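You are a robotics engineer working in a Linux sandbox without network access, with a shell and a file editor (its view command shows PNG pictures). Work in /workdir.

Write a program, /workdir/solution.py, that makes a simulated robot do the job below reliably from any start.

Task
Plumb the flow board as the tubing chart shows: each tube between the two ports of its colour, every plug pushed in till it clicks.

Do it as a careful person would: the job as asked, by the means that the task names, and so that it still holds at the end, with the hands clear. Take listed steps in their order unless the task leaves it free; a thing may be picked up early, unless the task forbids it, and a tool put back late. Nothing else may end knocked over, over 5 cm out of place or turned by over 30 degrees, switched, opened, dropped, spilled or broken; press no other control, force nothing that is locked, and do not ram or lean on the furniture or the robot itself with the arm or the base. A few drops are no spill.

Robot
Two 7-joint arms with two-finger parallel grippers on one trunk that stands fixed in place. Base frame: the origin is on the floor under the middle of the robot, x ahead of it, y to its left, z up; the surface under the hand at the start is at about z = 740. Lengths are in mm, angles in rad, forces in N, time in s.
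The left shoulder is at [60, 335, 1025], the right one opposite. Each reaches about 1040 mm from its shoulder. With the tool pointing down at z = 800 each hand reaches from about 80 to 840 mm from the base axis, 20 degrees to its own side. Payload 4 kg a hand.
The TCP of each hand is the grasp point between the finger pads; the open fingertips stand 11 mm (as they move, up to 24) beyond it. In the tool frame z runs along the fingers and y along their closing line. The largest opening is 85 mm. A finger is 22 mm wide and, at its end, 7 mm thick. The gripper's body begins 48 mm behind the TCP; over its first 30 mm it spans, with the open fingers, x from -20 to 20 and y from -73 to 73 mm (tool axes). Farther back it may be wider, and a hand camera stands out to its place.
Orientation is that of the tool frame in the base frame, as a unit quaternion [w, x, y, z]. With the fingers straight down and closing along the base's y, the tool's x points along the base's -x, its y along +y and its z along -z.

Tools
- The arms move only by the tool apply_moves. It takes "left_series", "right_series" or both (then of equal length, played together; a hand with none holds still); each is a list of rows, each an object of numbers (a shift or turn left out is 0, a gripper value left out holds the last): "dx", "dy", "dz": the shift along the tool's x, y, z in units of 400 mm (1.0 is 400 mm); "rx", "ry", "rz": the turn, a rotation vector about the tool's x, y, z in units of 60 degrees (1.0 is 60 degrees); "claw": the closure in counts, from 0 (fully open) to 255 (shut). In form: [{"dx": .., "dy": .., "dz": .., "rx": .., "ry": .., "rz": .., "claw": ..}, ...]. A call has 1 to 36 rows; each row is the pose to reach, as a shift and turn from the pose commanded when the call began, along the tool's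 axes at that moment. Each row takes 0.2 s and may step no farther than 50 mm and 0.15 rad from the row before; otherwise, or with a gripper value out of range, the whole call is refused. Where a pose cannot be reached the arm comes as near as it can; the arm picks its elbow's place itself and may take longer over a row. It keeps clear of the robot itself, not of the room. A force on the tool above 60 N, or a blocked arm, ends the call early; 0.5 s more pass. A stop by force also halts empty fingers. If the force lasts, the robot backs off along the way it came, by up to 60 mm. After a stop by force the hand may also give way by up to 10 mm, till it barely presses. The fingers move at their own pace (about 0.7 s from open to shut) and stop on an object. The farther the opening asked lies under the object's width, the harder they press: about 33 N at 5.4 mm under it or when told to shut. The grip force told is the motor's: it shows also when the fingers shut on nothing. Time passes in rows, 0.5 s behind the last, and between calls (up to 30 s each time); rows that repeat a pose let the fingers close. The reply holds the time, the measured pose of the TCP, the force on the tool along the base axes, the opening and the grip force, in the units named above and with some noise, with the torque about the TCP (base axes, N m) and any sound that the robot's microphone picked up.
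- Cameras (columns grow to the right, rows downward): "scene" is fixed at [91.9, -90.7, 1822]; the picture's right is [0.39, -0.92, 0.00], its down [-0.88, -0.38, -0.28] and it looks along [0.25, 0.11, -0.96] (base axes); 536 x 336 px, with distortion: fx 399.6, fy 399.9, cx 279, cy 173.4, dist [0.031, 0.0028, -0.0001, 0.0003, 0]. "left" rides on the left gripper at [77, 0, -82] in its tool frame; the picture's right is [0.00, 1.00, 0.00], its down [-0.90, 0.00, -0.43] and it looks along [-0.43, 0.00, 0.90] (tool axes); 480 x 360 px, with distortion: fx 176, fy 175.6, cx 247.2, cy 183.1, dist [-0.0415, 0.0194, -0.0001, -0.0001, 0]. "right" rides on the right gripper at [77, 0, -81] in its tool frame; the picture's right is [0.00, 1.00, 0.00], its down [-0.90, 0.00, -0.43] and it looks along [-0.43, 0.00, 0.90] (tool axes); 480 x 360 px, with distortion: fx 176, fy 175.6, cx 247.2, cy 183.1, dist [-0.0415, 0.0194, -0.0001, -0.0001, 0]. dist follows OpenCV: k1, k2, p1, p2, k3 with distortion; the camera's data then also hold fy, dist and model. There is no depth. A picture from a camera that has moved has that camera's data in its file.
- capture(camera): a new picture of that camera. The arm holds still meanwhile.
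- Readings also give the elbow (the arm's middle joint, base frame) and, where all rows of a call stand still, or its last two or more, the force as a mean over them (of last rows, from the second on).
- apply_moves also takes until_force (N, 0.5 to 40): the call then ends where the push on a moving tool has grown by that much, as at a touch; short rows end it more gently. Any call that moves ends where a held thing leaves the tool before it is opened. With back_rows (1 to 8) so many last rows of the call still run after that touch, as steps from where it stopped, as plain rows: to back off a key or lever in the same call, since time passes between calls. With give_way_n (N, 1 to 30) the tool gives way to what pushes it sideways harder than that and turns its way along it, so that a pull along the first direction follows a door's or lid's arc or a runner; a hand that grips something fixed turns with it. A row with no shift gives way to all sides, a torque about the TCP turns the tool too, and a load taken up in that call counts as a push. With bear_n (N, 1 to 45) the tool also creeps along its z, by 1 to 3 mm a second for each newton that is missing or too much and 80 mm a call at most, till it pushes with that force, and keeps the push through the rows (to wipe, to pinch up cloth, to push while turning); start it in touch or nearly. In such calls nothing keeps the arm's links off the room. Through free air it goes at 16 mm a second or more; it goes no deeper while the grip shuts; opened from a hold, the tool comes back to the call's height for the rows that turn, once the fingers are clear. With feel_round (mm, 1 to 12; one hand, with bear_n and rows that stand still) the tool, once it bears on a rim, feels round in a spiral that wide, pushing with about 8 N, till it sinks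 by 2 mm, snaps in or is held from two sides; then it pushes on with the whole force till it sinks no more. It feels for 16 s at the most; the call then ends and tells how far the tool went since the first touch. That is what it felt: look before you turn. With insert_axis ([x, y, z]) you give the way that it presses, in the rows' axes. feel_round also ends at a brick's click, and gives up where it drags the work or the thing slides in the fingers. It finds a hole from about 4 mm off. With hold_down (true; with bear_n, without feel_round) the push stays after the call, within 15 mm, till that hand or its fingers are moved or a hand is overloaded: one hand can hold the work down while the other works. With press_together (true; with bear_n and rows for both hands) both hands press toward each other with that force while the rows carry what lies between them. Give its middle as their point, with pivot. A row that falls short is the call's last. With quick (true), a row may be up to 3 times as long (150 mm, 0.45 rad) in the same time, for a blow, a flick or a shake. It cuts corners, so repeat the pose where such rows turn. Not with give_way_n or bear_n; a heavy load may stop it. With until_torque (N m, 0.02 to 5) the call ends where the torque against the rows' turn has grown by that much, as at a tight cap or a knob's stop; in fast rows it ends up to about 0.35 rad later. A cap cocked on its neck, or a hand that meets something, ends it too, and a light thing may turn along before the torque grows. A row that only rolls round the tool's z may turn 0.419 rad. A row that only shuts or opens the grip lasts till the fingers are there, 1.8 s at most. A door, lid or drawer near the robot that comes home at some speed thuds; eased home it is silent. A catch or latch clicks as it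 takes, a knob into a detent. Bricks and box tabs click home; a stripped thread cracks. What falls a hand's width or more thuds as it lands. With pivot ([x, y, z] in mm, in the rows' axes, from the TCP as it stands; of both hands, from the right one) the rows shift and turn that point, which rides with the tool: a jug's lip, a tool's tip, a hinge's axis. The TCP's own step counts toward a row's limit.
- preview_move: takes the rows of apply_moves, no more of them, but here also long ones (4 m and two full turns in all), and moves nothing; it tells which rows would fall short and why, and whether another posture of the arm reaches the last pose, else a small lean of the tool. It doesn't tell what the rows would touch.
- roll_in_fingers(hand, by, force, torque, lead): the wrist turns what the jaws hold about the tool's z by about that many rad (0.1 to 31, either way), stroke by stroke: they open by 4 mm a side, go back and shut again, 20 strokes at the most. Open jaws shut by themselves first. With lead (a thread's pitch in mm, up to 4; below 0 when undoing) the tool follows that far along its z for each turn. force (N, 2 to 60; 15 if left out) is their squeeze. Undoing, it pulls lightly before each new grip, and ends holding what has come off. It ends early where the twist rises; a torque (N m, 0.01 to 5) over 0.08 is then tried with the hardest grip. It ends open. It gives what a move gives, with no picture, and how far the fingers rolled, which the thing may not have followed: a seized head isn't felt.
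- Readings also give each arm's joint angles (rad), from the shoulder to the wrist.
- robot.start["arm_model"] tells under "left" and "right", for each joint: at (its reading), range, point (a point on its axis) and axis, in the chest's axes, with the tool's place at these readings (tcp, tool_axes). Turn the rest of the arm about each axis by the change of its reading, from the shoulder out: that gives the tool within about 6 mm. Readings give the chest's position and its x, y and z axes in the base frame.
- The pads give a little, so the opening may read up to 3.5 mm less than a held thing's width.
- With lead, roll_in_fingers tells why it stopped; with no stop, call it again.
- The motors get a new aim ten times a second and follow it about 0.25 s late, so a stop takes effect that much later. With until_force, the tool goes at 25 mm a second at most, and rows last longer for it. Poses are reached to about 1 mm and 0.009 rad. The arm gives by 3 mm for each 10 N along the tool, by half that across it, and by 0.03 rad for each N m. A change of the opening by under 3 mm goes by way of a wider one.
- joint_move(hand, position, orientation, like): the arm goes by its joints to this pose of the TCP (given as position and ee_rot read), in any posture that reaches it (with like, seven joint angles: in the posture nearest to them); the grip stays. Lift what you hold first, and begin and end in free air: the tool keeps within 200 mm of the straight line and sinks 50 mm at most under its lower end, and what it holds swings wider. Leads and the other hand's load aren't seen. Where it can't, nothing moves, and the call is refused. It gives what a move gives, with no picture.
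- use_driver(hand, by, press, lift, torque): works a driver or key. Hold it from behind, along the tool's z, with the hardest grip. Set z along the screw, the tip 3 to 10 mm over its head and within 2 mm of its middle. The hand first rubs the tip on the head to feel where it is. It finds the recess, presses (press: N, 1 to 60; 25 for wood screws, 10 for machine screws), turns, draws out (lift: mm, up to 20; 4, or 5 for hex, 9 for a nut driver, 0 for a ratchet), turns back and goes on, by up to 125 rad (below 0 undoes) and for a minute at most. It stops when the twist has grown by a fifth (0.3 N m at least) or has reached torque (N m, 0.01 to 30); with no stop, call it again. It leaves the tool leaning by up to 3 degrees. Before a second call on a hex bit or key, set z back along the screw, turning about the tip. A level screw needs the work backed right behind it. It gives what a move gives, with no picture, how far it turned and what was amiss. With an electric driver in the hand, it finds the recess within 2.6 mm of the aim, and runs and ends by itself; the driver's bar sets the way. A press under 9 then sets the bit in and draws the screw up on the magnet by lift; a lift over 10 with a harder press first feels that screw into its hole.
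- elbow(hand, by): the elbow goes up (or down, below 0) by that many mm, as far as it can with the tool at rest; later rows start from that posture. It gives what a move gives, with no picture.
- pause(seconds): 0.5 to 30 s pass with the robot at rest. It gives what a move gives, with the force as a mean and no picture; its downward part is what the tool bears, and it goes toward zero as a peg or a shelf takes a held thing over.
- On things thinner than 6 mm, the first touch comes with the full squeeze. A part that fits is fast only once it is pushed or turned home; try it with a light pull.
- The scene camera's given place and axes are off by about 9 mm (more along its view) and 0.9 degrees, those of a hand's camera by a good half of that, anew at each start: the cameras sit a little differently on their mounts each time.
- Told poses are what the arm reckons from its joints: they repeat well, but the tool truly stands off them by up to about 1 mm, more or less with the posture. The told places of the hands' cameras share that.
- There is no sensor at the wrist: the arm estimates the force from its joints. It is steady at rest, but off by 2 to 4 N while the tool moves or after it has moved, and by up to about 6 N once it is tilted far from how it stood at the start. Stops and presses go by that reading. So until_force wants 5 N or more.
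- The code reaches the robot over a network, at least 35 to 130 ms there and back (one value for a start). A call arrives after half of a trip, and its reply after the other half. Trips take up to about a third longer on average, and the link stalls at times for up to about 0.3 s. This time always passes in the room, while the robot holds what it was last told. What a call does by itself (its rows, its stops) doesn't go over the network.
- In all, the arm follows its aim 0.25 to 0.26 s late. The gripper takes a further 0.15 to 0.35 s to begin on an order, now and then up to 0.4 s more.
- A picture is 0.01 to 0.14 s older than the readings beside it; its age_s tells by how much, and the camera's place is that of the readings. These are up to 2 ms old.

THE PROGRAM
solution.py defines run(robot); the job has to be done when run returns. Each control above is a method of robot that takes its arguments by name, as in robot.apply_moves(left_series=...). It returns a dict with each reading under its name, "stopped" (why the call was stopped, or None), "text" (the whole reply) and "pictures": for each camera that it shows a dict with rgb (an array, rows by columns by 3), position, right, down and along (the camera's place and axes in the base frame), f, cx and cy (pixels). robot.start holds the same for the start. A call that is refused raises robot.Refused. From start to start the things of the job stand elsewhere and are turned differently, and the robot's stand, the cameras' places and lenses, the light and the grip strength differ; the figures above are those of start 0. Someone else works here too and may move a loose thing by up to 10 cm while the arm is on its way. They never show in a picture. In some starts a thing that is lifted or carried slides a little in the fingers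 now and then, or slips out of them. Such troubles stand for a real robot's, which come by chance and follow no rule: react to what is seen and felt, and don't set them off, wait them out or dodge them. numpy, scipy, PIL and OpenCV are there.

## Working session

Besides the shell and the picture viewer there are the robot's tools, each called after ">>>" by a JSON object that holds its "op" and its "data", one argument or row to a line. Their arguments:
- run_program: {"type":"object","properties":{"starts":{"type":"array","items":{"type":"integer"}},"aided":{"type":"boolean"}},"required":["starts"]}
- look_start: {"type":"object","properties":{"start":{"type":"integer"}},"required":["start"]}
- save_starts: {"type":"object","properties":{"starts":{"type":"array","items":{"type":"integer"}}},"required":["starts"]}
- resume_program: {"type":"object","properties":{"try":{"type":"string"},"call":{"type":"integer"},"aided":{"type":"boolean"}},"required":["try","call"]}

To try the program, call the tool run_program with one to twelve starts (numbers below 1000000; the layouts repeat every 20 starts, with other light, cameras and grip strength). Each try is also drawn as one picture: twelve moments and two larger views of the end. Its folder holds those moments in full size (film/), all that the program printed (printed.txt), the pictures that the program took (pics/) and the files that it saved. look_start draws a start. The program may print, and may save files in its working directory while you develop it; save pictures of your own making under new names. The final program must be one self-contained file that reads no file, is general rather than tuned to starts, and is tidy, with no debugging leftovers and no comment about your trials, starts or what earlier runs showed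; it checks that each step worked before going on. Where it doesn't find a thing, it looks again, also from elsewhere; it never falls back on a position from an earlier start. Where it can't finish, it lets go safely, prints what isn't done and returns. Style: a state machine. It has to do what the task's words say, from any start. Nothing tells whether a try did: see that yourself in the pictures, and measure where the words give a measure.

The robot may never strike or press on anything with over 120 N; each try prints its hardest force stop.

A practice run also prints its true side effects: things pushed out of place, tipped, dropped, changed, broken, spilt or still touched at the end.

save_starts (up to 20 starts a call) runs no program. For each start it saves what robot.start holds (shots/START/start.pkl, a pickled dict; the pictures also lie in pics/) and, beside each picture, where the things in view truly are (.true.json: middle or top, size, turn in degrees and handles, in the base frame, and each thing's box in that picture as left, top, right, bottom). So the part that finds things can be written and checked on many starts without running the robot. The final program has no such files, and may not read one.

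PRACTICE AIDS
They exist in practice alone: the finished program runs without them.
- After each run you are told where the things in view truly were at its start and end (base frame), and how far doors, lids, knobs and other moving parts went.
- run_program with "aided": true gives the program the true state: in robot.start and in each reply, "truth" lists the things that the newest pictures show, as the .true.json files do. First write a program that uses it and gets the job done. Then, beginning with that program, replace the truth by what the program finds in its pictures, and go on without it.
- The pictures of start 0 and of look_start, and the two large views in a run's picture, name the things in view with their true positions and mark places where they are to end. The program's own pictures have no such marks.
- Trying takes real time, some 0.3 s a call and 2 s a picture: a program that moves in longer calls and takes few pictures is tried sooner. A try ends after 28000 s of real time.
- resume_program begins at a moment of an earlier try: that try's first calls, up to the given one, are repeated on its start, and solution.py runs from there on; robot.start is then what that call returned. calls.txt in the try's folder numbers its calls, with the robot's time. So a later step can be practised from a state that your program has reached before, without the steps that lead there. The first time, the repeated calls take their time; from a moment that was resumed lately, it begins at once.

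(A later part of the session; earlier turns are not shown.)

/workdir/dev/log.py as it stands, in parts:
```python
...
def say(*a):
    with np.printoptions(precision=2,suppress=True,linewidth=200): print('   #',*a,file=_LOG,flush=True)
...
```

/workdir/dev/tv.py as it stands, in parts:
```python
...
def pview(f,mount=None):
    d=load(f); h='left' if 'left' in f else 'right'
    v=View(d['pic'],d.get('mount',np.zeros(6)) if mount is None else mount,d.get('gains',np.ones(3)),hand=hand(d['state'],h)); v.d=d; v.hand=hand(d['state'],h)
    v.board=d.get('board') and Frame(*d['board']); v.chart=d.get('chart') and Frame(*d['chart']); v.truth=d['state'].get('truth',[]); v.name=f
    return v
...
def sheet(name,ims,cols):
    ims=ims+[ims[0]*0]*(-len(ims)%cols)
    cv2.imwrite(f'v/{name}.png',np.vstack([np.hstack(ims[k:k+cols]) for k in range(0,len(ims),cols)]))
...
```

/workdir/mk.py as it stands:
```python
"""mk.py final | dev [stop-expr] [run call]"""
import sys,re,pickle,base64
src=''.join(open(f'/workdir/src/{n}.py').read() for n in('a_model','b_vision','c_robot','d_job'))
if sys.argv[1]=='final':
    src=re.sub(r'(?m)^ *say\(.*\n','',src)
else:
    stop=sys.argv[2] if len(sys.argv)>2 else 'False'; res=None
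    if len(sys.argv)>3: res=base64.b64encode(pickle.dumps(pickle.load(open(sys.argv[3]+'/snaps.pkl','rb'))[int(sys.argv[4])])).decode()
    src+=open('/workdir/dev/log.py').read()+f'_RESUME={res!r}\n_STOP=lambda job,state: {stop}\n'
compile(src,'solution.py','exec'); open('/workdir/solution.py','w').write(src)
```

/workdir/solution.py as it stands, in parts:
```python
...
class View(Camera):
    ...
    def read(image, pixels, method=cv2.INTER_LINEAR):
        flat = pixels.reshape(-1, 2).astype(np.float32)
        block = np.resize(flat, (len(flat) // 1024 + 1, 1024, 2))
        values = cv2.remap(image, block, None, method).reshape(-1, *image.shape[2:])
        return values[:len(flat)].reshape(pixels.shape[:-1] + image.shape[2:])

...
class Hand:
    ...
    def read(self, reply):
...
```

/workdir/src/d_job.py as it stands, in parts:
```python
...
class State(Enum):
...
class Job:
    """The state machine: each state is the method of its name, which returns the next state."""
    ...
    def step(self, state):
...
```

```bash
cd /workdir && cat > /tmp/b1.txt <<'EOF'
cd=Job.come_down; first=[1]
def come_down(self,h,p):
    if first: first.pop(); return
    cd(self,h,p)
Job.come_down=come_down
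st=State.PLUG_IN
while st is not State.DONE:
    say(st); st=job.step(st)
EOF
python dev/x_from.py 100_start944 0 R "injector 1" red /tmp/b1.txt; cat dev/log.py; cat dev/zoom.py
```

```text
# ---- dev logging
import pickle as _pk, time as _tm
_LOG=open('log.txt','w'); _T0=_tm.time(); _ST={}; _N=[0]; _CAPS={}
def say(*a):
    with np.printoptions(precision=2,suppress=True,linewidth=200): print('   #',*a,file=_LOG,flush=True)
_call=Rig.call
def _logged(self,control,**kw):
    if not _ST: _ST.update({k:v for k,v in self.robot.start.items() if k!='pictures'})
    _N[0]+=1
    try: rep=_call(self,control,**kw)
    except Setback as e:
        print(_N[0],'REFUSED',e,file=_LOG,flush=True); raise
    _ST.update({k:v for k,v in rep.items() if k!='pictures'})
    head='%d t%.1f r%.0f %s'%(_N[0],_ST['time'],_tm.time()-_T0,control.replace('apply_',''))
    if control=='capture':
        c=kw['camera']; pic=rep['pictures'][c]; h=[x for x in self.hands if x.name==c]
        name='c%03d_%s'%(_N[0],c)
        d=dict(pic={k:v for k,v in pic.items() if k!='rgb'},png=cv2.imencode('.png',pic['rgb'][...,::-1])[1],state={k:v for k,v in _ST.items() if k!='arm_model'})
        if h: d.update(mount=h[0].mount,gains=h[0].gains,board=h[0].board and (*h[0].board.origin,h[0].board.yaw),plug=h[0].plug and (h[0].plug.middle,h[0].plug.axis))
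        j=_JOB[0]; d.update(colour=getattr(j,'colour',None),chart=j.chart and (*j.chart.origin,j.chart.yaw),step=_JOB[1])
        _pk.dump(d,open(name+'.pkl','wb')); print(head,name,file=_LOG,flush=True)
    else:
        hs=[h for h in self.hands if h.name+'_series' in kw or kw.get('hand')==h.name]
        extra=[x for x in rep['text'].split('\n') if not x.startswith(('left_','right_','chest','time','left joints','right joints'))]
        opts={k:v for k,v in kw.items() if k in('until_force','bear_n','feel_round','seconds')}
        print(head,*['| %s %s h%.0f r%.0f l%.0f F%s w%.1f g%.0f q%s'%(h.name[0].upper(),h.position.tolist(),h.heading,h.roll,h.lean,np.round(_ST[h.name+'_force']).astype(int).tolist(),h.width,_ST[h.name+'_grasp_force'],np.round(_ST[h.name+'_joint angles'],1).tolist()) for h in hs],opts or '',extra or '',file=_LOG,flush=True)
    return rep
Rig.call=_logged
_JOB=[None,None]
def _snap(job):
    def fr(f): return f and (*f.origin,f.yaw)
    def enc(v):
        if isinstance(v,Frame): return ('F',fr(v))
        if isinstance(v,Plug): return ('P',(v.middle,v.axis,v.score))
        if isinstance(v,Hand): return ('H',v.name)
        if isinstance(v,State): return ('S',v.name)
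        if isinstance(v,Counter): return ('C',[((k[0],k[1].name) if isinstance(k,tuple) else k,n) for k,n in v.items()])
        if isinstance(v,list): return ('L',[enc(x) for x in v])
        return ('V',set(v) if isinstance(v,set) else v)
    return dict(heard=dict(job.rig.heard),job={k:enc(v) for k,v in vars(job).items() if k not in('rig','hands')},hands=[{k:enc(v) for k,v in vars(h).items()} for h in job.rig.hands])
def _restore(job,snap):
    def dec(e):
        t,v=e
        return Counter({(k[0],State[k[1]]) if isinstance(k,tuple) else k:n for k,n in v}) if t=='C' else State[v] if t=='S' else Frame(*v) if t=='F' else Plug(*v) if t=='P' else job.rig.hands[v=='right'] if t=='H' else [dec(x) for x in v] if t=='L' else v
    for k,e in snap['job'].items(): setattr(job,k,dec(e))
    job.rig.heard=Counter(snap.get('heard') or dict(snap=len(job.seated)))
    for h,d in zip(job.rig.hands,snap['hands']):
        for k,e in d.items(): setattr(h,k,dec(e))
_SNAPS={}
_step=Job.step
def _lstep(self,state):
    _JOB[:]=self,state.name
    if _RESUME and not _SNAPS:
        import base64
        snap=_pk.loads(base64.b64decode(_RESUME)); _restore(self,snap); state=State[snap['state']]; _N[0]=snap['n']; _JOB[1]=state.name
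    _SNAPS[_N[0]]=dict(_snap(self),state=state.name,n=_N[0]); _pk.dump(_SNAPS,open('snaps.pkl','wb'))
    print('==',state.name,getattr(self,'colour',None),'after call',_N[0],file=_LOG,flush=True)
    if _STOP(self,state): return State.DONE
    return _step(self,state)
Job.step=_lstep
_print=print
def print(*a,**k):
    if 'file' not in k: _print('!!',*a,file=_LOG,flush=True)
    _print(*a,**k)
exec(open('dev/tv.py').read())
ims=[]
for a in sys.argv[1:]:
    run,n,name=a.split(':'); f=glob.glob(f'runs/{run}/c{int(n):03d}_*.pkl')[0]; v=pview(f)
    c=v.project(port_place(v.board,name.replace('_',' '))); sc=3; r=50
    M=np.array([[sc,0,(r-c[0])*sc],[0,sc,(r*1.1-c[1])*sc]])
    im=cv2.warpAffine(np.clip(v.rgb*170/np.percentile(v.rgb,80),0,255).astype(np.uint8)[...,::-1].copy(),M,(2*r*sc,2*r*sc),flags=cv2.INTER_CUBIC)[::-1,::-1].copy()
    cv2.putText(im,a,(4,14),0,0.45,(0,0,255)); ims.append(im)
sheet("a",ims,5)
```

>>> {"op": "resume_program", "data": {
  "try": "100_start944",
  "call": 300
}}

```text
start 944: the program ran to its end; ended at 679 s after 59 calls; force stops 0; side effects: none; picture: runs/102_start944/film.png
truly, at the start (base frame, mm): red tube middle [494.0, -227.0, 744.0]; red tube plug middle [396.0, -233.0, 747.0], turned 110.0 degrees; red tube plug middle [423.0, -293.0, 747.0], turned -172.0 degrees; yellow tube middle [542.0, -231.0, 743.0]; yellow tube plug middle [554.0, -74.0, 747.0], turned -4.0 degrees; yellow tube plug middle [525.0, -388.0, 747.0], turned 168.0 degrees; blue tube middle [393.0, -307.0, 743.0]; blue tube plug middle [296.0, -319.0, 747.0], turned 114.0 degrees; blue tube plug middle [325.0, -378.0, 747.0], turned 114.0 degrees; green tube middle [447.0, 356.0, 743.0]; green tube plug middle [365.0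, 408.0, 747.0], turned 76.0 degrees; green tube plug middle [350.0, 344.0, 747.0], turned 76.0 degrees; black tube middle [477.0, 209.0, 743.0]; black tube plug middle [399.0, 269.0, 747.0], turned 70.0 degrees; black tube plug middle [379.0, 206.0, 747.0], turned 75.0 degrees; flow board middle [388.0, -8.0, 762.0], turned -84.0 degrees
truly, at the end (base frame, mm): red tube middle [364.0, 138.0, 803.0]; red tube plug middle [347.0, 65.0, 795.0], turned 75.0 degrees; red tube plug middle [403.0, 134.0, 795.0], turned -70.0 degrees; yellow tube middle [372.0, 50.0, 821.0]; yellow tube plug middle [393.0, 69.0, 796.0], turned 73.0 degrees; yellow tube plug middle [397.0, 24.0, 796.0], turned -70.0 degrees; blue tube middle [422.0, 36.0, 802.0]; blue tube plug middle [352.0, 19.0, 795.0], turned 90.0 degrees; blue tube plug middle [449.0, -23.0, 795.0], turned -71.0 degrees; green tube middle [412.0, -160.0, 865.0]; green tube plug middle [381.0, -94.0, 795.0], turned 69.0 degrees; green tube plug middle [462.0, -146.0, 795.0], turned -94.0 degrees; black tube middle [318.0, -123.0, 807.0]; black tube plug middle [386.0, -139.0, 795.0], turned -60.0 degrees; black tube plug middle [324.0, -55.0, 795.0], turned 146.0 degrees; flow board middle [388.0, -8.0, 762.0], turned -84.0 degrees
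All tubes are plumbed as the chart shows.
```

```bash
cd /workdir && sed 's/ g[0-9]* q\[[^]]*\]//g' runs/102_start944/log.txt | cut -c1-230; cat > dev/allp.py <<'EOF'
import sys,glob,cv2,numpy as np
fs=[f for f in sorted(glob.glob(f'runs/{sys.argv[1]}/pics/*.png'))]
ims=[]
for f in fs:
    im=cv2.imread(f)
    if im.shape[:2]!=(360,480): continue
    im=np.clip(im*170./np.percentile(im,80),0,255).astype(np.uint8)[::-1,::-1][60:,80:400]; im=cv2.resize(im,None,fx=1.2,fy=1.2,interpolation=cv2.INTER_CUBIC)
    cv2.putText(im,f.split('/')[-1],(4,14),0,0.5,(0,0,255)); ims.append(im)
ims+=[ims[0]*0]*(-len(ims)%4)
cv2.imwrite('v/a.png',np.vstack([np.hstack(ims[k:k+4]) for k in range(0,len(ims),4)]))
EOF
python dev/allp.py 102_start944
```

```text
1 t586.8 r2 pause {'seconds': 0.5} 
   # Plug(middle=array([-1.09, -0.  , 24.53]), axis=array([ 0.67, -0.  ,  0.75]), score=0.0) True 41.76386065745953
   # State.PLUG_IN
== PLUG_IN red after call 1
2 t586.8 r3 capture c002_right
   # rings {'injector 1': array([-0.01,  0.41,  0.  ])}
3 t588.7 r6 moves | R [353.0, 47.8, 825.4] h-70 r-0 l42 F[-2, -2, 0] w13.4 {'until_force': 12} 
4 t589.6 r8 moves | R [352.0, 48.1, 825.9] h-70 r0 l42 F[-2, 0, -1] w13.4 {'until_force': 12} 
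   # above [0.23 0.3  3.47]
5 t590.6 r10 moves | R [351.7, 47.3, 822.1] h-70 r0 l42 F[-2, -1, 0] w13.4  
   # press [-0.08 -0.38 -0.28] -0.2999999999999545
6 t591.6 r12 moves | R [352.3, 47.9, 820.0] h-70 r1 l42 F[-1, -1, 3] w13.4  
   # press [ 0.56  0.27 -2.36] 1.1000000000000227
7 t592.6 r14 moves | R [352.3, 47.8, 817.8] h-70 r1 l42 F[-1, -4, 6] w13.4  
   # press [ 0.56  0.17 -4.56] 2.3999999999999773
8 t593.6 r16 moves | R [352.3, 47.7, 816.4] h-70 r1 l42 F[-1, -5, 11] w13.4  
   # press [ 0.54  0.19 -5.91] 4.5
9 t594.6 r19 moves | R [352.3, 47.8, 814.6] h-70 r1 l42 F[-2, -6, 16] w13.4  
   # press [ 0.47  0.32 -7.68] 6.2000000000000455
10 t595.5 r21 moves | R [352.5, 48.4, 813.5] h-70 r1 l42 F[-3, -7, 20] w13.4  
   # press [ 0.76  1.06 -8.74] 8.600000000000023
   # pushed [ 0.76  1.06 -8.74] 0
11 t596.3 r23 moves | R [352.4, 48.6, 813.7] h-70 r1 l42 F[-2, -2, 5] w13.4  
   # State.TRADE_PORTS
== TRADE_PORTS red after call 11
12 t597.7 r26 moves | R [351.6, 47.6, 847.0] h-70 r0 l42 F[-2, -4, -2] w13.4  
13 t597.7 r27 capture c013_right
   # going up 0 176.0
14 t599.5 r29 moves | L [350.0, 298.7, 906.4] h70 r-0 l40 F[-2, -2, 1] w14.1 | R [352.1, 108.6, 855.9] h-70 r0 l42 F[-3, -4, -3] w13.4  
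15 t605.2 r36 moves | L [349.7, 299.0, 1023.0] h70 r0 l40 F[-2, -2, -1] w14.1 | R [352.7, 106.5, 972.5] h-70 r0 l42 F[-2, -2, -1] w13.4 {'until_force': 8} 
   # State.PLUG_IN
== PLUG_IN red after call 15
16 t610.3 r43 moves | L [350.5, 133.9, 897.6] h70 r0 l40 F[-2, -2, 1] w14.1 | R [352.9, -0.6, 996.5] h-70 r-0 l42 F[-3, -2, 0] w13.4  
17 t612.3 r45 moves | L [350.5, 134.5, 848.8] h70 r0 l40 F[-1, -2, 1] w14.1 | R [353.3, -0.3, 948.1] h-70 r0 l42 F[-4, -2, -1] w13.4  
18 t615.5 r49 moves | L [351.2, 74.3, 847.7] h70 r-0 l40 F[-1, -2, -1] w14.1 | R [353.2, -61.4, 948.0] h-70 r0 l42 F[-1, -1, -3] w13.4 {'until_force': 8} 
19 t615.5 r51 capture c019_left
   # rings {'pump': array([0.34, 0.09, 0.  ]), 'injector 1': array([0.41, 0.54, 0.  ])}
   # sweep -85.23368385615962 [-1.66 19.93  0.  ] [ 17.11 -24.64  -0.  ]
20 t622.7 r62 moves | L [350.0, 74.8, 825.9] h70 r0 l40 F[0, -3, 0] w14.1 {'until_force': 12} 
21 t622.7 r63 capture c021_left
   # swept [-0.55  0.5   2.79] 176.0
22 t623.8 r65 moves | L [350.8, 74.5, 826.0] h70 r0 l40 F[-2, -2, 0] w14.1 {'until_force': 12} 
23 t624.7 r66 moves | L [350.9, 74.5, 826.5] h70 r0 l40 F[-2, -1, -1] w14.1 {'until_force': 12} 
   # above [ 0.24 -0.06  3.46]
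24 t625.7 r68 moves | L [351.5, 74.7, 823.1] h70 r-0 l40 F[0, -2, 0] w14.1  
   # press [0.89 0.08 0.07] 0.10000000000002274
25 t626.7 r69 moves | L [351.7, 74.6, 821.2] h70 r0 l40 F[0, 0, 2] w14.1  
   # press [ 1.04  0.04 -1.84] 1.7000000000000455
26 t627.7 r71 moves | L [351.2, 75.1, 819.0] h70 r-0 l40 F[1, 0, 7] w14.1  
   # press [ 0.7   0.45 -4.03] 3.0
27 t628.6 r73 moves | L [351.4, 74.8, 816.9] h70 r-0 l40 F[0, 1, 9] w14.1  
   # press [ 0.73  0.13 -6.11] 4.399999999999977
28 t629.6 r74 moves | L [351.4, 75.1, 813.2] h70 r-0 l40 F[1, 0, 11] w14.1  ['heard: snap']
   # press [ 0.88  0.35 -9.8 ] 4.2000000000000455
   # pushed [ 0.88  0.35 -9.8 ] 1
29 t630.4 r76 moves | L [351.5, 75.0, 813.3] h70 r-0 l40 F[0, 1, 6] w14.1  
30 t630.4 r76 capture c030_left
   # home injector 1 176.0
31 t632.1 r79 moves | L [351.4, 75.0, 813.4] h70 r-0 l40 F[-2, -3, 1] w29.4  
32 t633.2 r81 moves | L [360.1, 99.1, 843.0] h70 r0 l40 F[-1, -2, 0] w29.4  
33 t639.8 r85 moves | L [372.4, 175.5, 969.5] h70 r-0 l40 F[-2, -2, -1] w29.4 {'until_force': 6} 
34 t642.7 r88 moves | L [428.9, 274.6, 1069.6] h-0 r-0 l0 F[0, 0, 0] w29.4  
   # State.PLUG_IN
== PLUG_IN red after call 34
35 t647.7 r95 moves | R [409.2, 116.1, 909.4] h-70 r0 l42 F[-1, -1, 0] w13.4  
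36 t649.9 r98 moves | R [407.2, 117.8, 847.5] h-70 r-0 l42 F[-2, -2, 0] w13.4  
37 t649.9 r99 capture c037_right
   # rings {'pump': array([0.3 , 0.21, 0.  ])}
38 t651.8 r101 moves | R [408.5, 117.4, 825.5] h-70 r0 l41 F[-3, -1, 1] w13.4 {'until_force': 12} 
39 t652.8 r103 moves | R [408.2, 116.3, 825.9] h-70 r-0 l42 F[-1, -2, -1] w13.4 {'until_force': 12} 
   # above [ 0.01 -0.82  3.55]
40 t653.7 r104 moves | R [408.3, 116.8, 822.2] h-70 r-0 l42 F[-2, -1, 0] w13.4  
   # press [ 0.11 -0.31 -0.15] -0.1999999999999318
41 t654.7 r106 moves | R [408.7, 117.2, 819.8] h-70 r0 l42 F[0, 1, 2] w13.4  
   # press [ 0.67  0.19 -2.53] 0.8999999999999773
42 t655.7 r108 moves | R [408.5, 117.4, 818.1] h-70 r0 l42 F[-1, 1, 5] w13.4  
   # press [ 0.54  0.33 -4.27] 2.7000000000000455
43 t656.6 r110 moves | R [408.8, 117.1, 816.8] h-70 r0 l42 F[-2, -1, 10] w13.4  
   # press [ 0.84  0.03 -5.57] 4.899999999999977
44 t657.6 r112 moves | R [408.8, 117.4, 815.4] h-70 r0 l42 F[-2, 0, 12] w13.4  
   # press [ 0.84  0.33 -6.97] 7.0
45 t658.6 r114 moves | R [408.8, 117.8, 812.1] h-70 r0 l41 F[-2, -3, 12] w13.4  ['heard: snap']
   # press [  0.89   0.41 -10.41] 7.2000000000000455
   # pushed [  0.89   0.41 -10.41] 1
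46 t659.3 r116 moves | R [408.8, 117.8, 812.1] h-70 r0 l41 F[1, 0, 2] w13.4  
47 t659.3 r116 capture c047_right
   # home pump 176.0
48 t661.5 r120 moves | R [408.7, 118.0, 812.5] h-70 r-0 l41 F[-2, -2, 0] w29.4  
49 t662.4 r121 moves | R [416.9, 91.3, 840.4] h-70 r0 l42 F[-2, 0, 0] w29.4  
50 t669.0 r125 moves | R [431.7, 17.6, 969.0] h-70 r-0 l41 F[-1, -3, -2] w29.4 {'until_force': 6} 
51 t672.0 r126 moves | R [432.0, -294.8, 1069.9] h0 r0 l0 F[-1, -1, -3] w29.4  
   # State.CHOOSE_TUBE
== CHOOSE_TUBE red after call 51
   # State.CHECK
== CHECK red after call 51
52 t673.0 r127 moves | L [428.3, 273.6, 1069.6] h0 r-0 l-0 F[0, 0, 1] w29.4 | R [431.1, -294.1, 1069.8] h-0 r-0 l-0 F[-1, 0, -5] w29.4  
53 t674.6 r127 moves | L [428.3, 273.9, 1070.0] h-0 r0 l0 F[1, -1, -1] w85.1 | R [431.3, -293.5, 1069.8] h-0 r0 l0 F[0, -1, -3] w85.1  
54 t674.6 r128 capture c054_left
55 t674.6 r129 capture c055_right
   # follow [387.13 -11.01 740.  ] -83.81065885136884 0.5364986844633359 0.9950474420377282 2.002225079934994
   # State.FINISH
== FINISH red after call 55
56 t676.2 r130 moves | L [428.3, 273.8, 1069.9] h-0 r0 l0 F[0, -1, 0] w85.1  
57 t677.1 r130 moves | L [428.2, 274.2, 1070.2] h-0 r-0 l0 F[0, 0, 0] w85.1  
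58 t677.9 r130 moves | R [431.3, -293.5, 1069.8] h-0 r0 l0 F[0, -1, -3] w85.1  
59 t678.9 r131 moves | R [430.9, -294.9, 1070.0] h-0 r-0 l-0 F[0, -1, -3] w85.1  
!! All tubes are plumbed as the chart shows.
```

View /workdir/v/a.png

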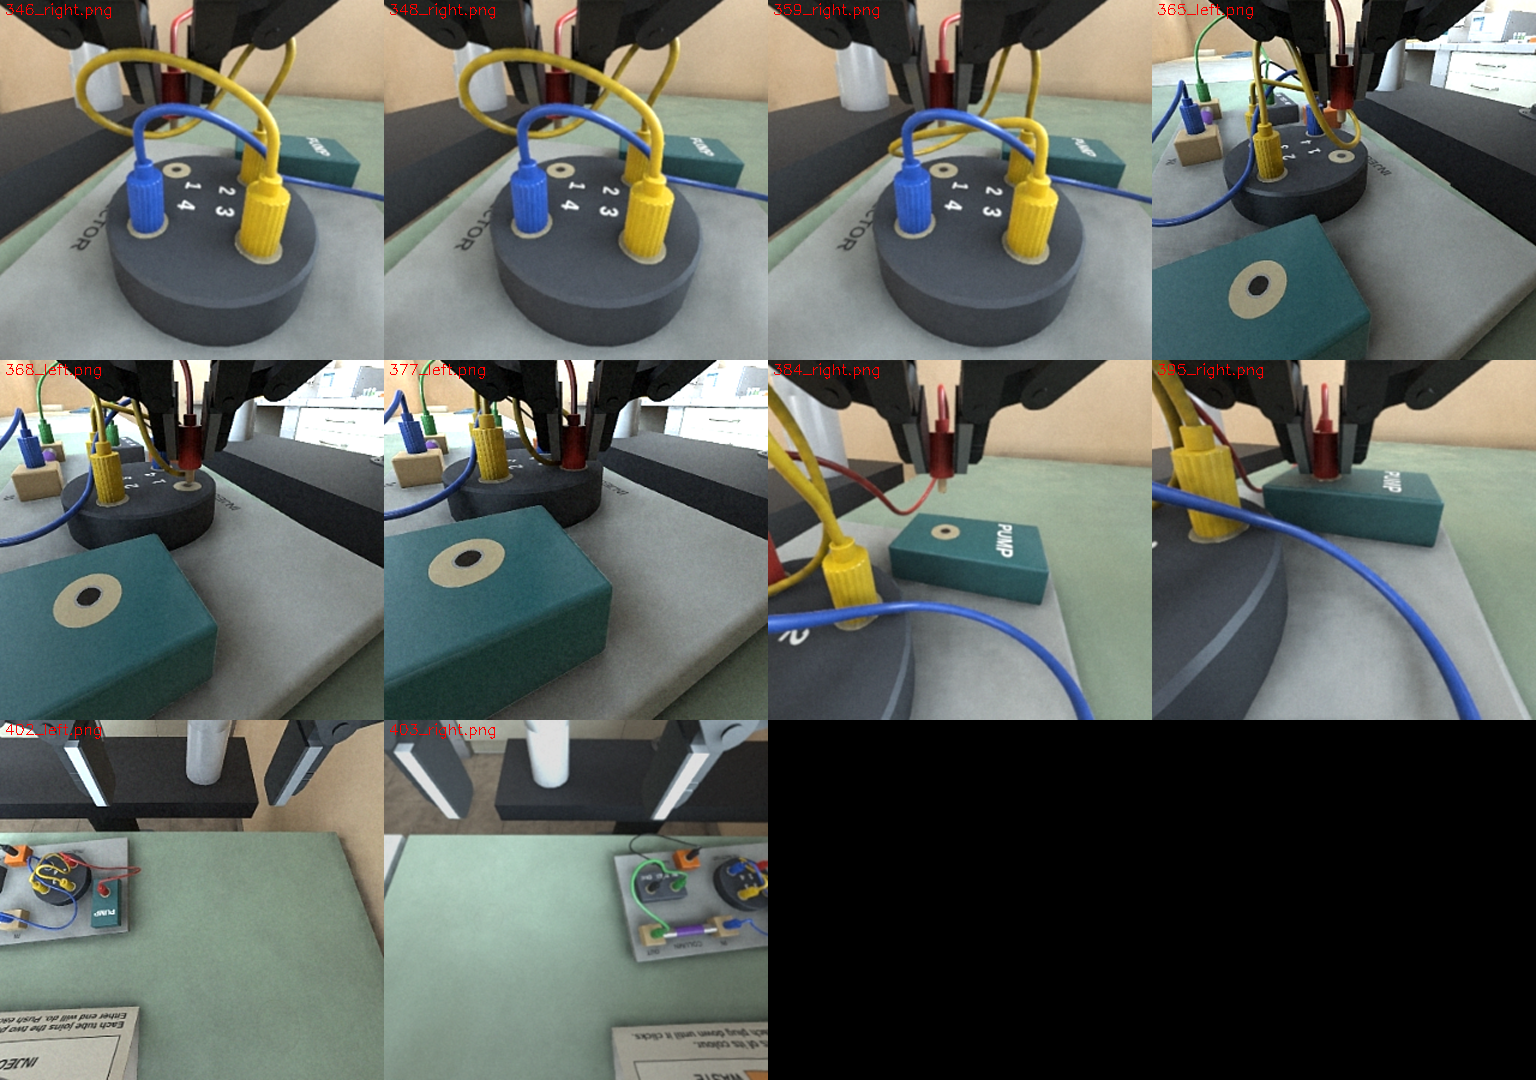

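```bash
cd /workdir && python dev/x_from.py 099_start924 0 R "injector 1" red /tmp/b1.txt
```

```text
left [388.3   -9.22 740.88] -84.1056265520856 0.024618573452457326 6
right [388.53  -7.81 740.2 ] -83.93604219409501 0.027384214004868568 6
```

>>> {"op": "resume_program", "data": {
  "try": "099_start924",
  "call": 298
}}

```text
start 924: the program ran to its end; ended at 741 s after 83 calls; force stops 0; side effects: none; picture: runs/103_start924/film.png
truly, at the start (base frame, mm): red tube middle [494.0, -227.0, 744.0]; red tube plug middle [396.0, -233.0, 747.0], turned 110.0 degrees; red tube plug middle [423.0, -293.0, 747.0], turned -172.0 degrees; yellow tube middle [542.0, -231.0, 743.0]; yellow tube plug middle [554.0, -74.0, 747.0], turned -4.0 degrees; yellow tube plug middle [525.0, -388.0, 747.0], turned 168.0 degrees; blue tube middle [393.0, -307.0, 743.0]; blue tube plug middle [296.0, -318.0, 747.0], turned 114.0 degrees; blue tube plug middle [325.0, -378.0, 747.0], turned 114.0 degrees; green tube middle [447.0, 356.0, 743.0]; green tube plug middle [365.0, 408.0, 747.0], turned 76.0 degrees; green tube plug middle [350.0, 344.0, 747.0], turned 76.0 degrees; black tube middle [477.0, 209.0, 743.0]; black tube plug middle [399.0, 269.0, 747.0], turned 70.0 degrees; black tube plug middle [379.0, 206.0, 747.0], turned 75.0 degrees; flow board middle [388.0, -8.0, 762.0], turned -84.0 degrees
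truly, at the end (base frame, mm): red tube middle [361.0, 139.0, 804.0]; red tube plug middle [347.0, 65.0, 795.0], turned 82.0 degrees; red tube plug middle [403.0, 135.0, 796.0], turned -67.0 degrees; yellow tube middle [365.0, 46.0, 826.0]; yellow tube plug middle [393.0, 70.0, 795.0], turned 75.0 degrees; yellow tube plug middle [397.0, 24.0, 795.0], turned -68.0 degrees; blue tube middle [420.0, 32.0, 798.0]; blue tube plug middle [352.0, 19.0, 795.0], turned 92.0 degrees; blue tube plug middle [449.0, -22.0, 795.0], turned -69.0 degrees; green tube middle [412.0, -159.0, 868.0]; green tube plug middle [381.0, -94.0, 796.0], turned 72.0 degrees; green tube plug middle [462.0, -146.0, 795.0], turned -95.0 degrees; black tube middle [387.0, -77.0, 803.0]; black tube plug middle [324.0, -55.0, 795.0], turned 51.0 degrees; black tube plug middle [386.0, -139.0, 795.0], turned -96.0 degrees; flow board middle [388.0, -8.0, 762.0], turned -84.0 degrees
plug_in (red): the plug didn't click in the port 'pump'
All tubes are plumbed as the chart shows.
```

```bash
cd /workdir && python dev/x_from.py 086_start852 0 R "injector 1" red /tmp/b1.txt
```

```text
(no output)
```

>>> {"op": "resume_program", "data": {
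  "try": "086_start852",
  "call": 315
}}

```text
start 852: the program ran to its end; ended at 749 s after 107 calls; force stops 0; side effects: none; picture: runs/104_start852/film.png
truly, at the start (base frame, mm): red tube middle [535.0, -188.0, 743.0]; red tube plug middle [437.0, -179.0, 747.0], turned 103.0 degrees; red tube plug middle [454.0, -243.0, 747.0], turned 103.0 degrees; yellow tube middle [579.0, -250.0, 743.0]; yellow tube plug middle [627.0, -100.0, 747.0], turned -21.0 degrees; yellow tube plug middle [532.0, -401.0, 747.0], turned 156.0 degrees; blue tube middle [637.0, -306.0, 745.0]; blue tube plug middle [550.0, -267.0, 747.0], turned 84.0 degrees; blue tube plug middle [541.0, -321.0, 748.0], turned 169.0 degrees; green tube middle [640.0, 383.0, 743.0]; green tube plug middle [572.0, 453.0, 747.0], turned 62.0 degrees; green tube plug middle [543.0, 394.0, 747.0], turned 62.0 degrees; black tube middle [520.0, 263.0, 743.0]; black tube plug middle [448.0, 330.0, 747.0], turned 64.0 degrees; black tube plug middle [422.0, 269.0, 747.0], turned 65.0 degrees; flow board middle [479.0, 36.0, 762.0], turned -87.0 degrees
truly, at the end (base frame, mm): red tube middle [457.0, 182.0, 807.0]; red tube plug middle [443.0, 110.0, 797.0], turned 95.0 degrees; red tube plug middle [502.0, 178.0, 795.0], turned -70.0 degrees; yellow tube middle [462.0, 100.0, 817.0]; yellow tube plug middle [488.0, 114.0, 795.0], turned 72.0 degrees; yellow tube plug middle [491.0, 68.0, 796.0], turned -68.0 degrees; blue tube middle [464.0, 27.0, 800.0]; blue tube plug middle [540.0, 19.0, 795.0], turned -154.0 degrees; blue tube plug middle [445.0, 65.0, 795.0], turned 58.0 degrees; green tube middle [475.0, -119.0, 851.0]; green tube plug middle [546.0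, -106.0, 795.0], turned -50.0 degrees; green tube plug middle [469.0, -49.0, 795.0], turned 70.0 degrees; black tube middle [415.0, -87.0, 859.0]; black tube plug middle [413.0, -7.0, 795.0], turned 68.0 degrees; black tube plug middle [471.0, -95.0, 795.0], turned -99.0 degrees; flow board middle [479.0, 36.0, 762.0], turned -87.0 degrees
plug_in (red): the plug didn't click in the port 'injector 1'
All tubes are plumbed as the chart shows.
```

```bash
cd /workdir && python dev/x_from.py 087_start820 0 R "injector 1" red /tmp/b1.txt
```

```text
(no output)
```

>>> {"op": "resume_program", "data": {
  "try": "087_start820",
  "call": 311
}}

```text
start 820: the program ran to its end; ended at 1563 s after 473 calls; force stops 0; side effects: none; picture: runs/105_start820/film.png
truly, at the start (base frame, mm): red tube middle [447.0, -254.0, 743.0]; red tube plug middle [359.0, -200.0, 747.0], turned 69.0 degrees; red tube plug middle [364.0, -244.0, 747.0], turned 137.0 degrees; yellow tube middle [515.0, -214.0, 743.0]; yellow tube plug middle [484.0, -60.0, 747.0], turned 8.0 degrees; yellow tube plug middle [546.0, -369.0, 747.0], turned -172.0 degrees; blue tube middle [442.0, -314.0, 743.0]; blue tube plug middle [345.0, -321.0, 747.0], turned 111.0 degrees; blue tube plug middle [369.0, -378.0, 747.0], turned 109.0 degrees; green tube middle [369.0, 415.0, 743.0]; green tube plug middle [282.0, 458.0, 747.0], turned 82.0 degrees; green tube plug middle [274.0, 392.0, 747.0], turned 82.0 degrees; black tube middle [392.0, 268.0, 743.0]; black tube plug middle [318.0, 332.0, 747.0], turned 67.0 degrees; black tube plug middle [294.0, 271.0, 747.0], turned 67.0 degrees; tubing chart middle [682.0, 28.0, 873.0], turned -102.0 degrees
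truly, at the end (base frame, mm): red tube middle [376.0, 413.0, 759.0]; red tube plug middle [292.0, 493.0, 751.0], turned 67.0 degrees; red tube plug middle [382.0, 318.0, 747.0], turned -131.0 degrees; yellow tube middle [306.0, 89.0, 831.0]; yellow tube plug middle [343.0, 117.0, 796.0], turned 83.0 degrees; yellow tube plug middle [343.0, 72.0, 795.0], turned -71.0 degrees; blue tube middle [369.0, 89.0, 811.0]; blue tube plug middle [298.0, 72.0, 795.0], turned 96.0 degrees; blue tube plug middle [390.0, 21.0, 795.0], turned -71.0 degrees; green tube middle [318.0, -113.0, 852.0]; green tube plug middle [390.0, -105.0, 795.0], turned -58.0 degrees; green tube plug middle [315.0, -44.0, 795.0], turned 71.0 degrees; black tube middle [260.0, -79.0, 861.0]; black tube plug middle [262.0, 1.0, 795.0], turned 71.0 degrees; black tube plug middle [315.0, -89.0, 795.0], turned -95.0 degrees; flow board middle [330.0, 41.0, 762.0], turned -90.0 degrees
plug_in (red): the plug didn't click in the port 'pump'
plug_in (red): the plug didn't click in the port 'pump'
catch (red): the hanging plug isn't to be seen
catch (red): the hanging plug isn't to be seen
catch (red): the hanging plug isn't to be seen
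catch (red): the hanging plug isn't to be seen
catch (red): the hanging plug isn't to be seen
catch (red): the hanging plug isn't to be seen
catch (red): the hanging plug isn't to be seen
catch (red): the hanging plug isn't to be seen
catch (red): the hanging plug isn't to be seen
catch (red): the hanging plug isn't to be seen
Not plumbed: red.
```

```bash
cd /workdir && for r in runs/10[345]_*; do echo $r; grep -E "^==|^!!|# (pushed|sweep|going|snag|felt|stalled|home)" $r/log.txt | cut -c1-140; done
```

```text
runs/103_start924
== PLUG_IN red after call 1
   # pushed [-0.22  0.79  0.73] 0
== TRADE_PORTS red after call 7
   # going up 0 176.0
== PLUG_IN red after call 11
   # pushed [ -1.06  -0.06 -10.83] 1
   # home injector 1 176.0
== PLUG_IN red after call 28
   # pushed [-0.2   0.58  0.67] 0
   # felt [-2.51  3.22 -7.92]
   # pushed [-2.52  4.41 -8.69] 0
!! plug_in (red): the plug didn't click in the port 'pump'
== RECOVER red after call 45
== PLUG_IN red after call 47
   # sweep -9.03714035549644 [-19.75   3.14   0.  ] [39.5  -6.28 -0.  ]
   # pushed [-1.21  1.31 -7.86] 0
   # felt [-0.36 -0.58 -8.03]
   # pushed [ -0.15  -0.36 -11.91] 1
   # home pump 176.0
== CHOOSE_TUBE red after call 75
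== CHECK red after call 75
== FINISH red after call 79
!! All tubes are plumbed as the chart shows.
runs/104_start852
== PLUG_IN red after call 1
   # pushed [ 0.6   0.71 -8.65] 0
== TRADE_PORTS red after call 11
   # going up 0 176.0
== PLUG_IN red after call 15
   # sweep -88.6477634492679 [-0.47 19.99  0.  ] [ 15.61 -25.62  -0.  ]
   # pushed [-0.44 -0.58 -8.53] 0
   # stalled 176.0
   # sweep 91.3522365507321 [  0.47 -19.99   0.  ] [-0.94 39.99  0.  ]
   # pushed [ 2.17 -0.66 -0.48] 0
   # stalled 176.0
   # sweep -48.6477634492679 [-13.21  15.01   0.  ] [  5.91 -29.41  -0.  ]
   # pushed [-0.29 -0.72 -8.03] 0
   # felt [-0.12 -0.12 -6.47]
   # pushed [-0.1  -0.04 -7.53] 0
!! plug_in (red): the plug didn't click in the port 'injector 1'
== RECOVER red after call 62
== PLUG_IN red after call 62
   # sweep -228.6477634492679 [ 6.61 -7.51 -0.  ] [-26.43  30.03  -0.  ]
   # pushed [-0.14 -0.26 -9.02] 1
   # home injector 1 176.0
== PLUG_IN red after call 82
   # pushed [  0.88   0.43 -11.28] 1
   # home pump 176.0
== CHOOSE_TUBE red after call 99
== CHECK red after call 99
== FINISH red after call 103
!! All tubes are plumbed as the chart shows.
runs/105_start820
== PLUG_IN red after call 1
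   # pushed [-1.43  3.55 -5.9 ] 0
== TRADE_PORTS red after call 10
   # going up 0 176.0
== PLUG_IN red after call 14
   # pushed [ 0.15 -0.16 -9.11] 1
   # home injector 1 176.0
== PLUG_IN red after call 31
   # pushed [-0.23  2.58 -8.26] 0
   # stalled 176.0
   # sweep -15.514883947000826 [-19.27   5.35   0.  ] [ 38.54 -10.7   -0.  ]
   # pushed [ -0.43   3.51 -13.01] 0
   # stalled 176.0
   # sweep 164.48511605299916 [19.27 -5.35  0.  ] [-38.54  10.7    0.  ]
   # pushed [  0.35   1.02 -12.89] 0
   # felt [  1.32   6.41 -12.96]
   # pushed [  1.73   6.33 -12.94] 0
!! plug_in (red): the plug didn't click in the port 'pump'
== RECOVER red after call 81
== PLUG_IN red after call 83
   # sweep 24.485116052999174 [-18.2   -8.29   0.  ] [36.4  16.58  0.  ]
   # pushed [  0.36   0.17 -12.99] 0
   # felt [ -8.12   0.89 -13.13]
   # pushed [ -8.13   1.29 -13.2 ] 0
!! plug_in (red): the plug didn't click in the port 'pump'
== RECOVER red after call 106
== UNPLUG red after call 108
== SWAP red after call 119
== CATCH red after call 123
!! catch (red): the hanging plug isn't to be seen
== RECOVER red after call 148
== CATCH red after call 152
!! catch (red): the hanging plug isn't to be seen
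== RECOVER red after call 171
== PUT_DOWN red after call 175
== CHOOSE_TUBE red after call 181
== PICK_UP red after call 181
== CATCH red after call 196
!! catch (red): the hanging plug isn't to be seen
== RECOVER red after call 216
== CATCH red after call 220
!! catch (red): the hanging plug isn't to be seen
== RECOVER red after call 239
== PUT_DOWN red after call 243
== CHOOSE_TUBE red after call 249
== PICK_UP red after call 249
== CATCH red after call 264
!! catch (red): the hanging plug isn't to be seen
== RECOVER red after call 292
== CATCH red after call 296
!! catch (red): the hanging plug isn't to be seen
== RECOVER red after call 315
== PUT_DOWN red after call 319
== CHOOSE_TUBE red after call 326
== PICK_UP red after call 326
== CATCH red after call 341
!! catch (red): the hanging plug isn't to be seen
== RECOVER red after call 361
== CATCH red after call 365
!! catch (red): the hanging plug isn't to be seen
== RECOVER red after call 384
== PUT_DOWN red after call 388
== CHOOSE_TUBE red after call 395
== PICK_UP red after call 395
== CATCH red after call 411
!! catch (red): the hanging plug isn't to be seen
== RECOVER red after call 431
== CATCH red after call 435
!! catch (red): the hanging plug isn't to be seen
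== RECOVER red after call 454
== PUT_DOWN red after call 458
== CHOOSE_TUBE red after call 465
== CHECK red after call 465
== FINISH red after call 469
!! Not plumbed: red.
```

```bash
cd /workdir && cp final_v19.py solution.py; sed 's/ g[0-9]* q\[[^]]*\]//g' runs/105_start820/log.txt | awk '/== SWAP/{f=1} f' | grep -E "^==|#|capture" | head -70 | cut -c1-210; cat > dev/hv.py <<'EOF'
exec(open('dev/tv.py').read())
ims=[]
for n in sys.argv[2:]:
    f=glob.glob(f'runs/{sys.argv[1]}/c{int(n):03d}_*.pkl')[0]; v=pview(f)
    im=v.picture['rgb'][::-1,::-1,::-1].copy(); cv2.putText(im,f[-16:],(4,14),0,0.5,(0,0,255)); ims.append(im)
sheet('a',ims,3)
EOF
ls runs/105_start820/c*.pkl | sed 's/.*\/c//; s/.pkl//' | tr '\n' ' '
```

```text
== SWAP red after call 119
   # State.CATCH
== CATCH red after call 123
126 t823.9 r306 capture c126_right
128 t825.3 r308 capture c128_right
   # stirred 16
130 t828.4 r312 capture c130_right
   # stirred 46
132 t829.8 r314 capture c132_right
   # stirred 57
134 t834.8 r317 capture c134_right
   # stirred 0
136 t837.2 r319 capture c136_right
   # hanging Plug(middle=array([367.81,  72.45, 977.77]), axis=array([ 0.25, -0.11, -0.96]), score=np.float64(0.1759006257681848)) [405.  50. 975.]
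138 t842.4 r324 capture c138_right
140 t843.9 r326 capture c140_right
   # stirred 0
142 t846.3 r328 capture c142_right
   # hanging Plug(middle=array([366.68,  70.73, 978.05]), axis=array([ 0.07, -0.03, -1.  ]), score=np.float64(0.16982161008442354)) [405.  50. 975.]
144 t851.2 r334 capture c144_right
146 t852.6 r335 capture c146_right
   # stirred 0
148 t854.8 r337 capture c148_right
   # hanging Plug(middle=array([373.16,  65.68, 980.98]), axis=array([ 0.37, -0.26, -0.89]), score=np.float64(0.2210555049081614)) [405.  50. 975.]
   # State.RECOVER
== RECOVER red after call 148
   # State.CATCH
== CATCH red after call 152
155 t878.8 r355 capture c155_right
157 t880.2 r356 capture c157_right
   # stirred 2
159 t882.9 r359 capture c159_right
   # hanging Plug(middle=array([369.69,  73.14, 979.58]), axis=array([ 0.27, -0.13, -0.95]), score=np.float64(0.13800598075150813)) [405.  50. 975.]
161 t888.7 r365 capture c161_right
163 t890.2 r366 capture c163_right
   # stirred 0
165 t892.6 r369 capture c165_right
   # hanging Plug(middle=array([360.65,  77.78, 976.25]), axis=array([-0.21,  0.19, -0.96]), score=np.float64(0.1457013521382076)) [405.  50. 975.]
167 t897.0 r374 capture c167_right
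169 t898.5 r375 capture c169_right
   # stirred 0
171 t900.9 r377 capture c171_right
   # hanging Plug(middle=array([372.66,  70.81, 981.81]), axis=array([ 0.22,  0.05, -0.97]), score=np.float64(0.15075169389061055)) [405.  50. 975.]
   # State.RECOVER
== RECOVER red after call 171
   # State.PUT_DOWN
== PUT_DOWN red after call 175
   # State.CHOOSE_TUBE
== CHOOSE_TUBE red after call 181
   # State.PICK_UP
== PICK_UP red after call 181
184 t943.5 r407 capture c184_left
185 t943.5 r408 capture c185_right
   # follow [328.88  40.48 740.  ] -90.3960034577665 0.6577842454668987 0.9983326311247182 1.3045623740504086
   # choices [(array([355., 497., 747.]), np.float64(0.85))] [(array([355., 497., 747.]), (1, -48), 0, np.float64(0.85))]
   # choices [(array([335., 253., 747.]), np.float64(0.73))] [(array([335., 253., 747.]), (1, -48), 0, np.float64(0.95))]
   # choices [(array([227., -34., 747.]), np.float64(0.16))] []
   # choices [(array([333., 266., 747.]), np.float64(0.45))] [(array([333., 266., 747.]), (-1, -25), 0, np.float64(0.42))]
   # choices [(array([352., 199., 792.]), np.float64(0.29))] [(array([352., 199., 792.]), (1, -48), 0, np.float64(0.01))]
187 t952.8 r418 capture c187_left
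   # choices [(array([354., 495., 747.]), np.float64(0.95))] [(array([354., 495., 747.]), (1, -48), 0, np.float64(0.83))]
   # loops [0, 0, 0, 0, 0, 0, 0, 0, 0]
191 t962.9 r426 capture c191_left
   # fit Plug(middle=array([354.45, 495.32, 746.74]), axis=array([-1. ,  0.1,  0. ]), score=np.float64(0.8494516305666581)) (1, -48) 0
   # propped Plug(middle=array([353.9 , 495.08, 746.1 ]), axis=array([-0.99,  0.11,  0.08]), score=np.float64(0.8730111233860316))
   # held Plug(middle=array([-0.96,  0.  , 25.12]), axis=array([ 0.67, -0.  ,  0.74]), score=0.0) True
196 t972.9 r435 capture c196_left
   # 176.0
   # State.CATCH
== CATCH red after call 196
002_right 012_right 018_left 027_left 034_right 044_right 048_right 059_right 063_right 074_right 085_right 088_right 099_right 115_left 119_left 126_right 128_right 130_right 132_right 134_right 136_right 138_right 140_right 142_right 144_right 146_right 148_right 155_right 157_right 159_right 161_right 163_right 165_right 167_right 169_right 171_right 184_left 185_right 187_left 191_left 196_left 200_right 202_right 204_right 206_right 208_right 210_right 212_right 214_right 216_right 223_right 225_right 227_right 229_right 231_right 233_right 235_right 237_right 239_right 252_left 253_right 255_left 259_left 264_left 268_right 270_right 272_right 274_right 276_right 278_right 280_right 282_right 284_right 286_right 288_right 290_right 292_right 299_right 301_right 303_right 305_right 307_right 309_right 311_right 313_right 315_right 329_left 330_right 332_left 336_left 341_left 345_right 347_right 349_right 351_right 353_right 355_right 357_right 359_right 361_right 368_right 370_right 372_right 374_right 376_right 378_right 380_right 382_right 384_right 398_left 399_right 401_left 406_left 411_left 415_right 417_right 419_right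 421_right 423_right 425_right 427_right 429_right 431_right 438_right 440_right 442_right 444_right 446_right 448_right 450_right 452_right 454_right 468_left 469_right 
```

```bash
cd /workdir && grep "# hanging" runs/105_start820/log.txt | cut -c1-140 | tail -24; python dev/hv.py 105_start820 134 136 146 148 202 204 208 210 216
```

```text
   # hanging Plug(middle=array([376.56,  87.48, 984.56]), axis=array([ 0.19, -0.05, -0.98]), score=np.float64(0.1922203144640941)) [405.  50
   # hanging None [405.  50. 975.]
   # hanging Plug(middle=array([375.82,  81.37, 985.71]), axis=array([ 0.15, -0.36, -0.92]), score=np.float64(0.2130140996396514)) [405.  50
   # hanging Plug(middle=array([376.05,  84.47, 984.91]), axis=array([ 0.13, -0.37, -0.92]), score=np.float64(0.20081790024261298)) [405.  5
   # hanging None [405.  50. 975.]
   # hanging Plug(middle=array([375.85,  84.94, 984.89]), axis=array([ 0.12, -0.3 , -0.95]), score=np.float64(0.2431255570804166)) [405.  50
   # hanging Plug(middle=array([387.37,  50.04, 980.44]), axis=array([ 0.58,  0.4 , -0.71]), score=np.float64(0.1301204642615581)) [405.  50
   # hanging Plug(middle=array([387.59,  47.51, 981.73]), axis=array([ 0.47,  0.24, -0.85]), score=np.float64(0.14444330928758653)) [405.  5
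   # hanging Plug(middle=array([389.58,  64.73, 980.94]), axis=array([ 0.44,  0.71, -0.54]), score=np.float64(0.15233401673330874)) [405.  5
   # hanging Plug(middle=array([392.7 ,  66.99, 975.75]), axis=array([ 0.52,  0.71, -0.48]), score=np.float64(0.1368857605309974)) [405.  50
   # hanging Plug(middle=array([387.41,  47.35, 981.72]), axis=array([ 0.49,  0.16, -0.86]), score=np.float64(0.14907972758384605)) [405.  5
   # hanging Plug(middle=array([392.38,  65.05, 979.24]), axis=array([ 0.67,  0.58, -0.46]), score=np.float64(0.15921274640252708)) [405.  5
   # hanging Plug(middle=array([377.44,  66.87, 990.13]), axis=array([ 0.64, -0.16, -0.75]), score=np.float64(0.22685660263688665)) [405.  5
   # hanging Plug(middle=array([369.98,  76.  , 982.21]), axis=array([ 0.21,  0.38, -0.9 ]), score=np.float64(0.16000067864209178)) [405.  5
   # hanging Plug(middle=array([372.44,  77.06, 988.95]), axis=array([ 0.39,  0.37, -0.84]), score=np.float64(0.18033715509909917)) [405.  5
   # hanging Plug(middle=array([373.  ,  75.26, 984.74]), axis=array([ 0.37,  0.36, -0.86]), score=np.float64(0.18808498811063815)) [405.  5
   # hanging Plug(middle=array([371.6 ,  60.85, 989.13]), axis=array([ 0.31,  0.07, -0.95]), score=np.float64(0.11809623268739315)) [405.  5
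   # hanging Plug(middle=array([374.36,  59.23, 991.43]), axis=array([ 0.44, -0.65, -0.62]), score=np.float64(0.18693813513933583)) [405.  5
   # hanging Plug(middle=array([373.67,  78.55, 993.06]), axis=array([ 0.63,  0.41, -0.66]), score=np.float64(0.13261281801258498)) [405.  5
   # hanging Plug(middle=array([369.76,  79.47, 989.41]), axis=array([ 0.2 ,  0.66, -0.72]), score=np.float64(0.14933864391295654)) [405.  5
   # hanging Plug(middle=array([375.99,  77.07, 995.65]), axis=array([ 0.68,  0.4 , -0.62]), score=np.float64(0.15185799181707368)) [405.  5
   # hanging Plug(middle=array([ 377.89,   63.08, 1001.53]), axis=array([ 0.71,  0.24, -0.67]), score=np.float64(0.2299501203264562)) [405. 
   # hanging Plug(middle=array([370.05,  85.27, 988.6 ]), axis=array([-0.13,  0.89, -0.45]), score=np.float64(0.1246739627021153)) [405.  50
   # hanging Plug(middle=array([ 375.5 ,   50.23, 1001.53]), axis=array([ 0.65, -0.36, -0.67]), score=np.float64(0.2004443649499007)) [405. 
```

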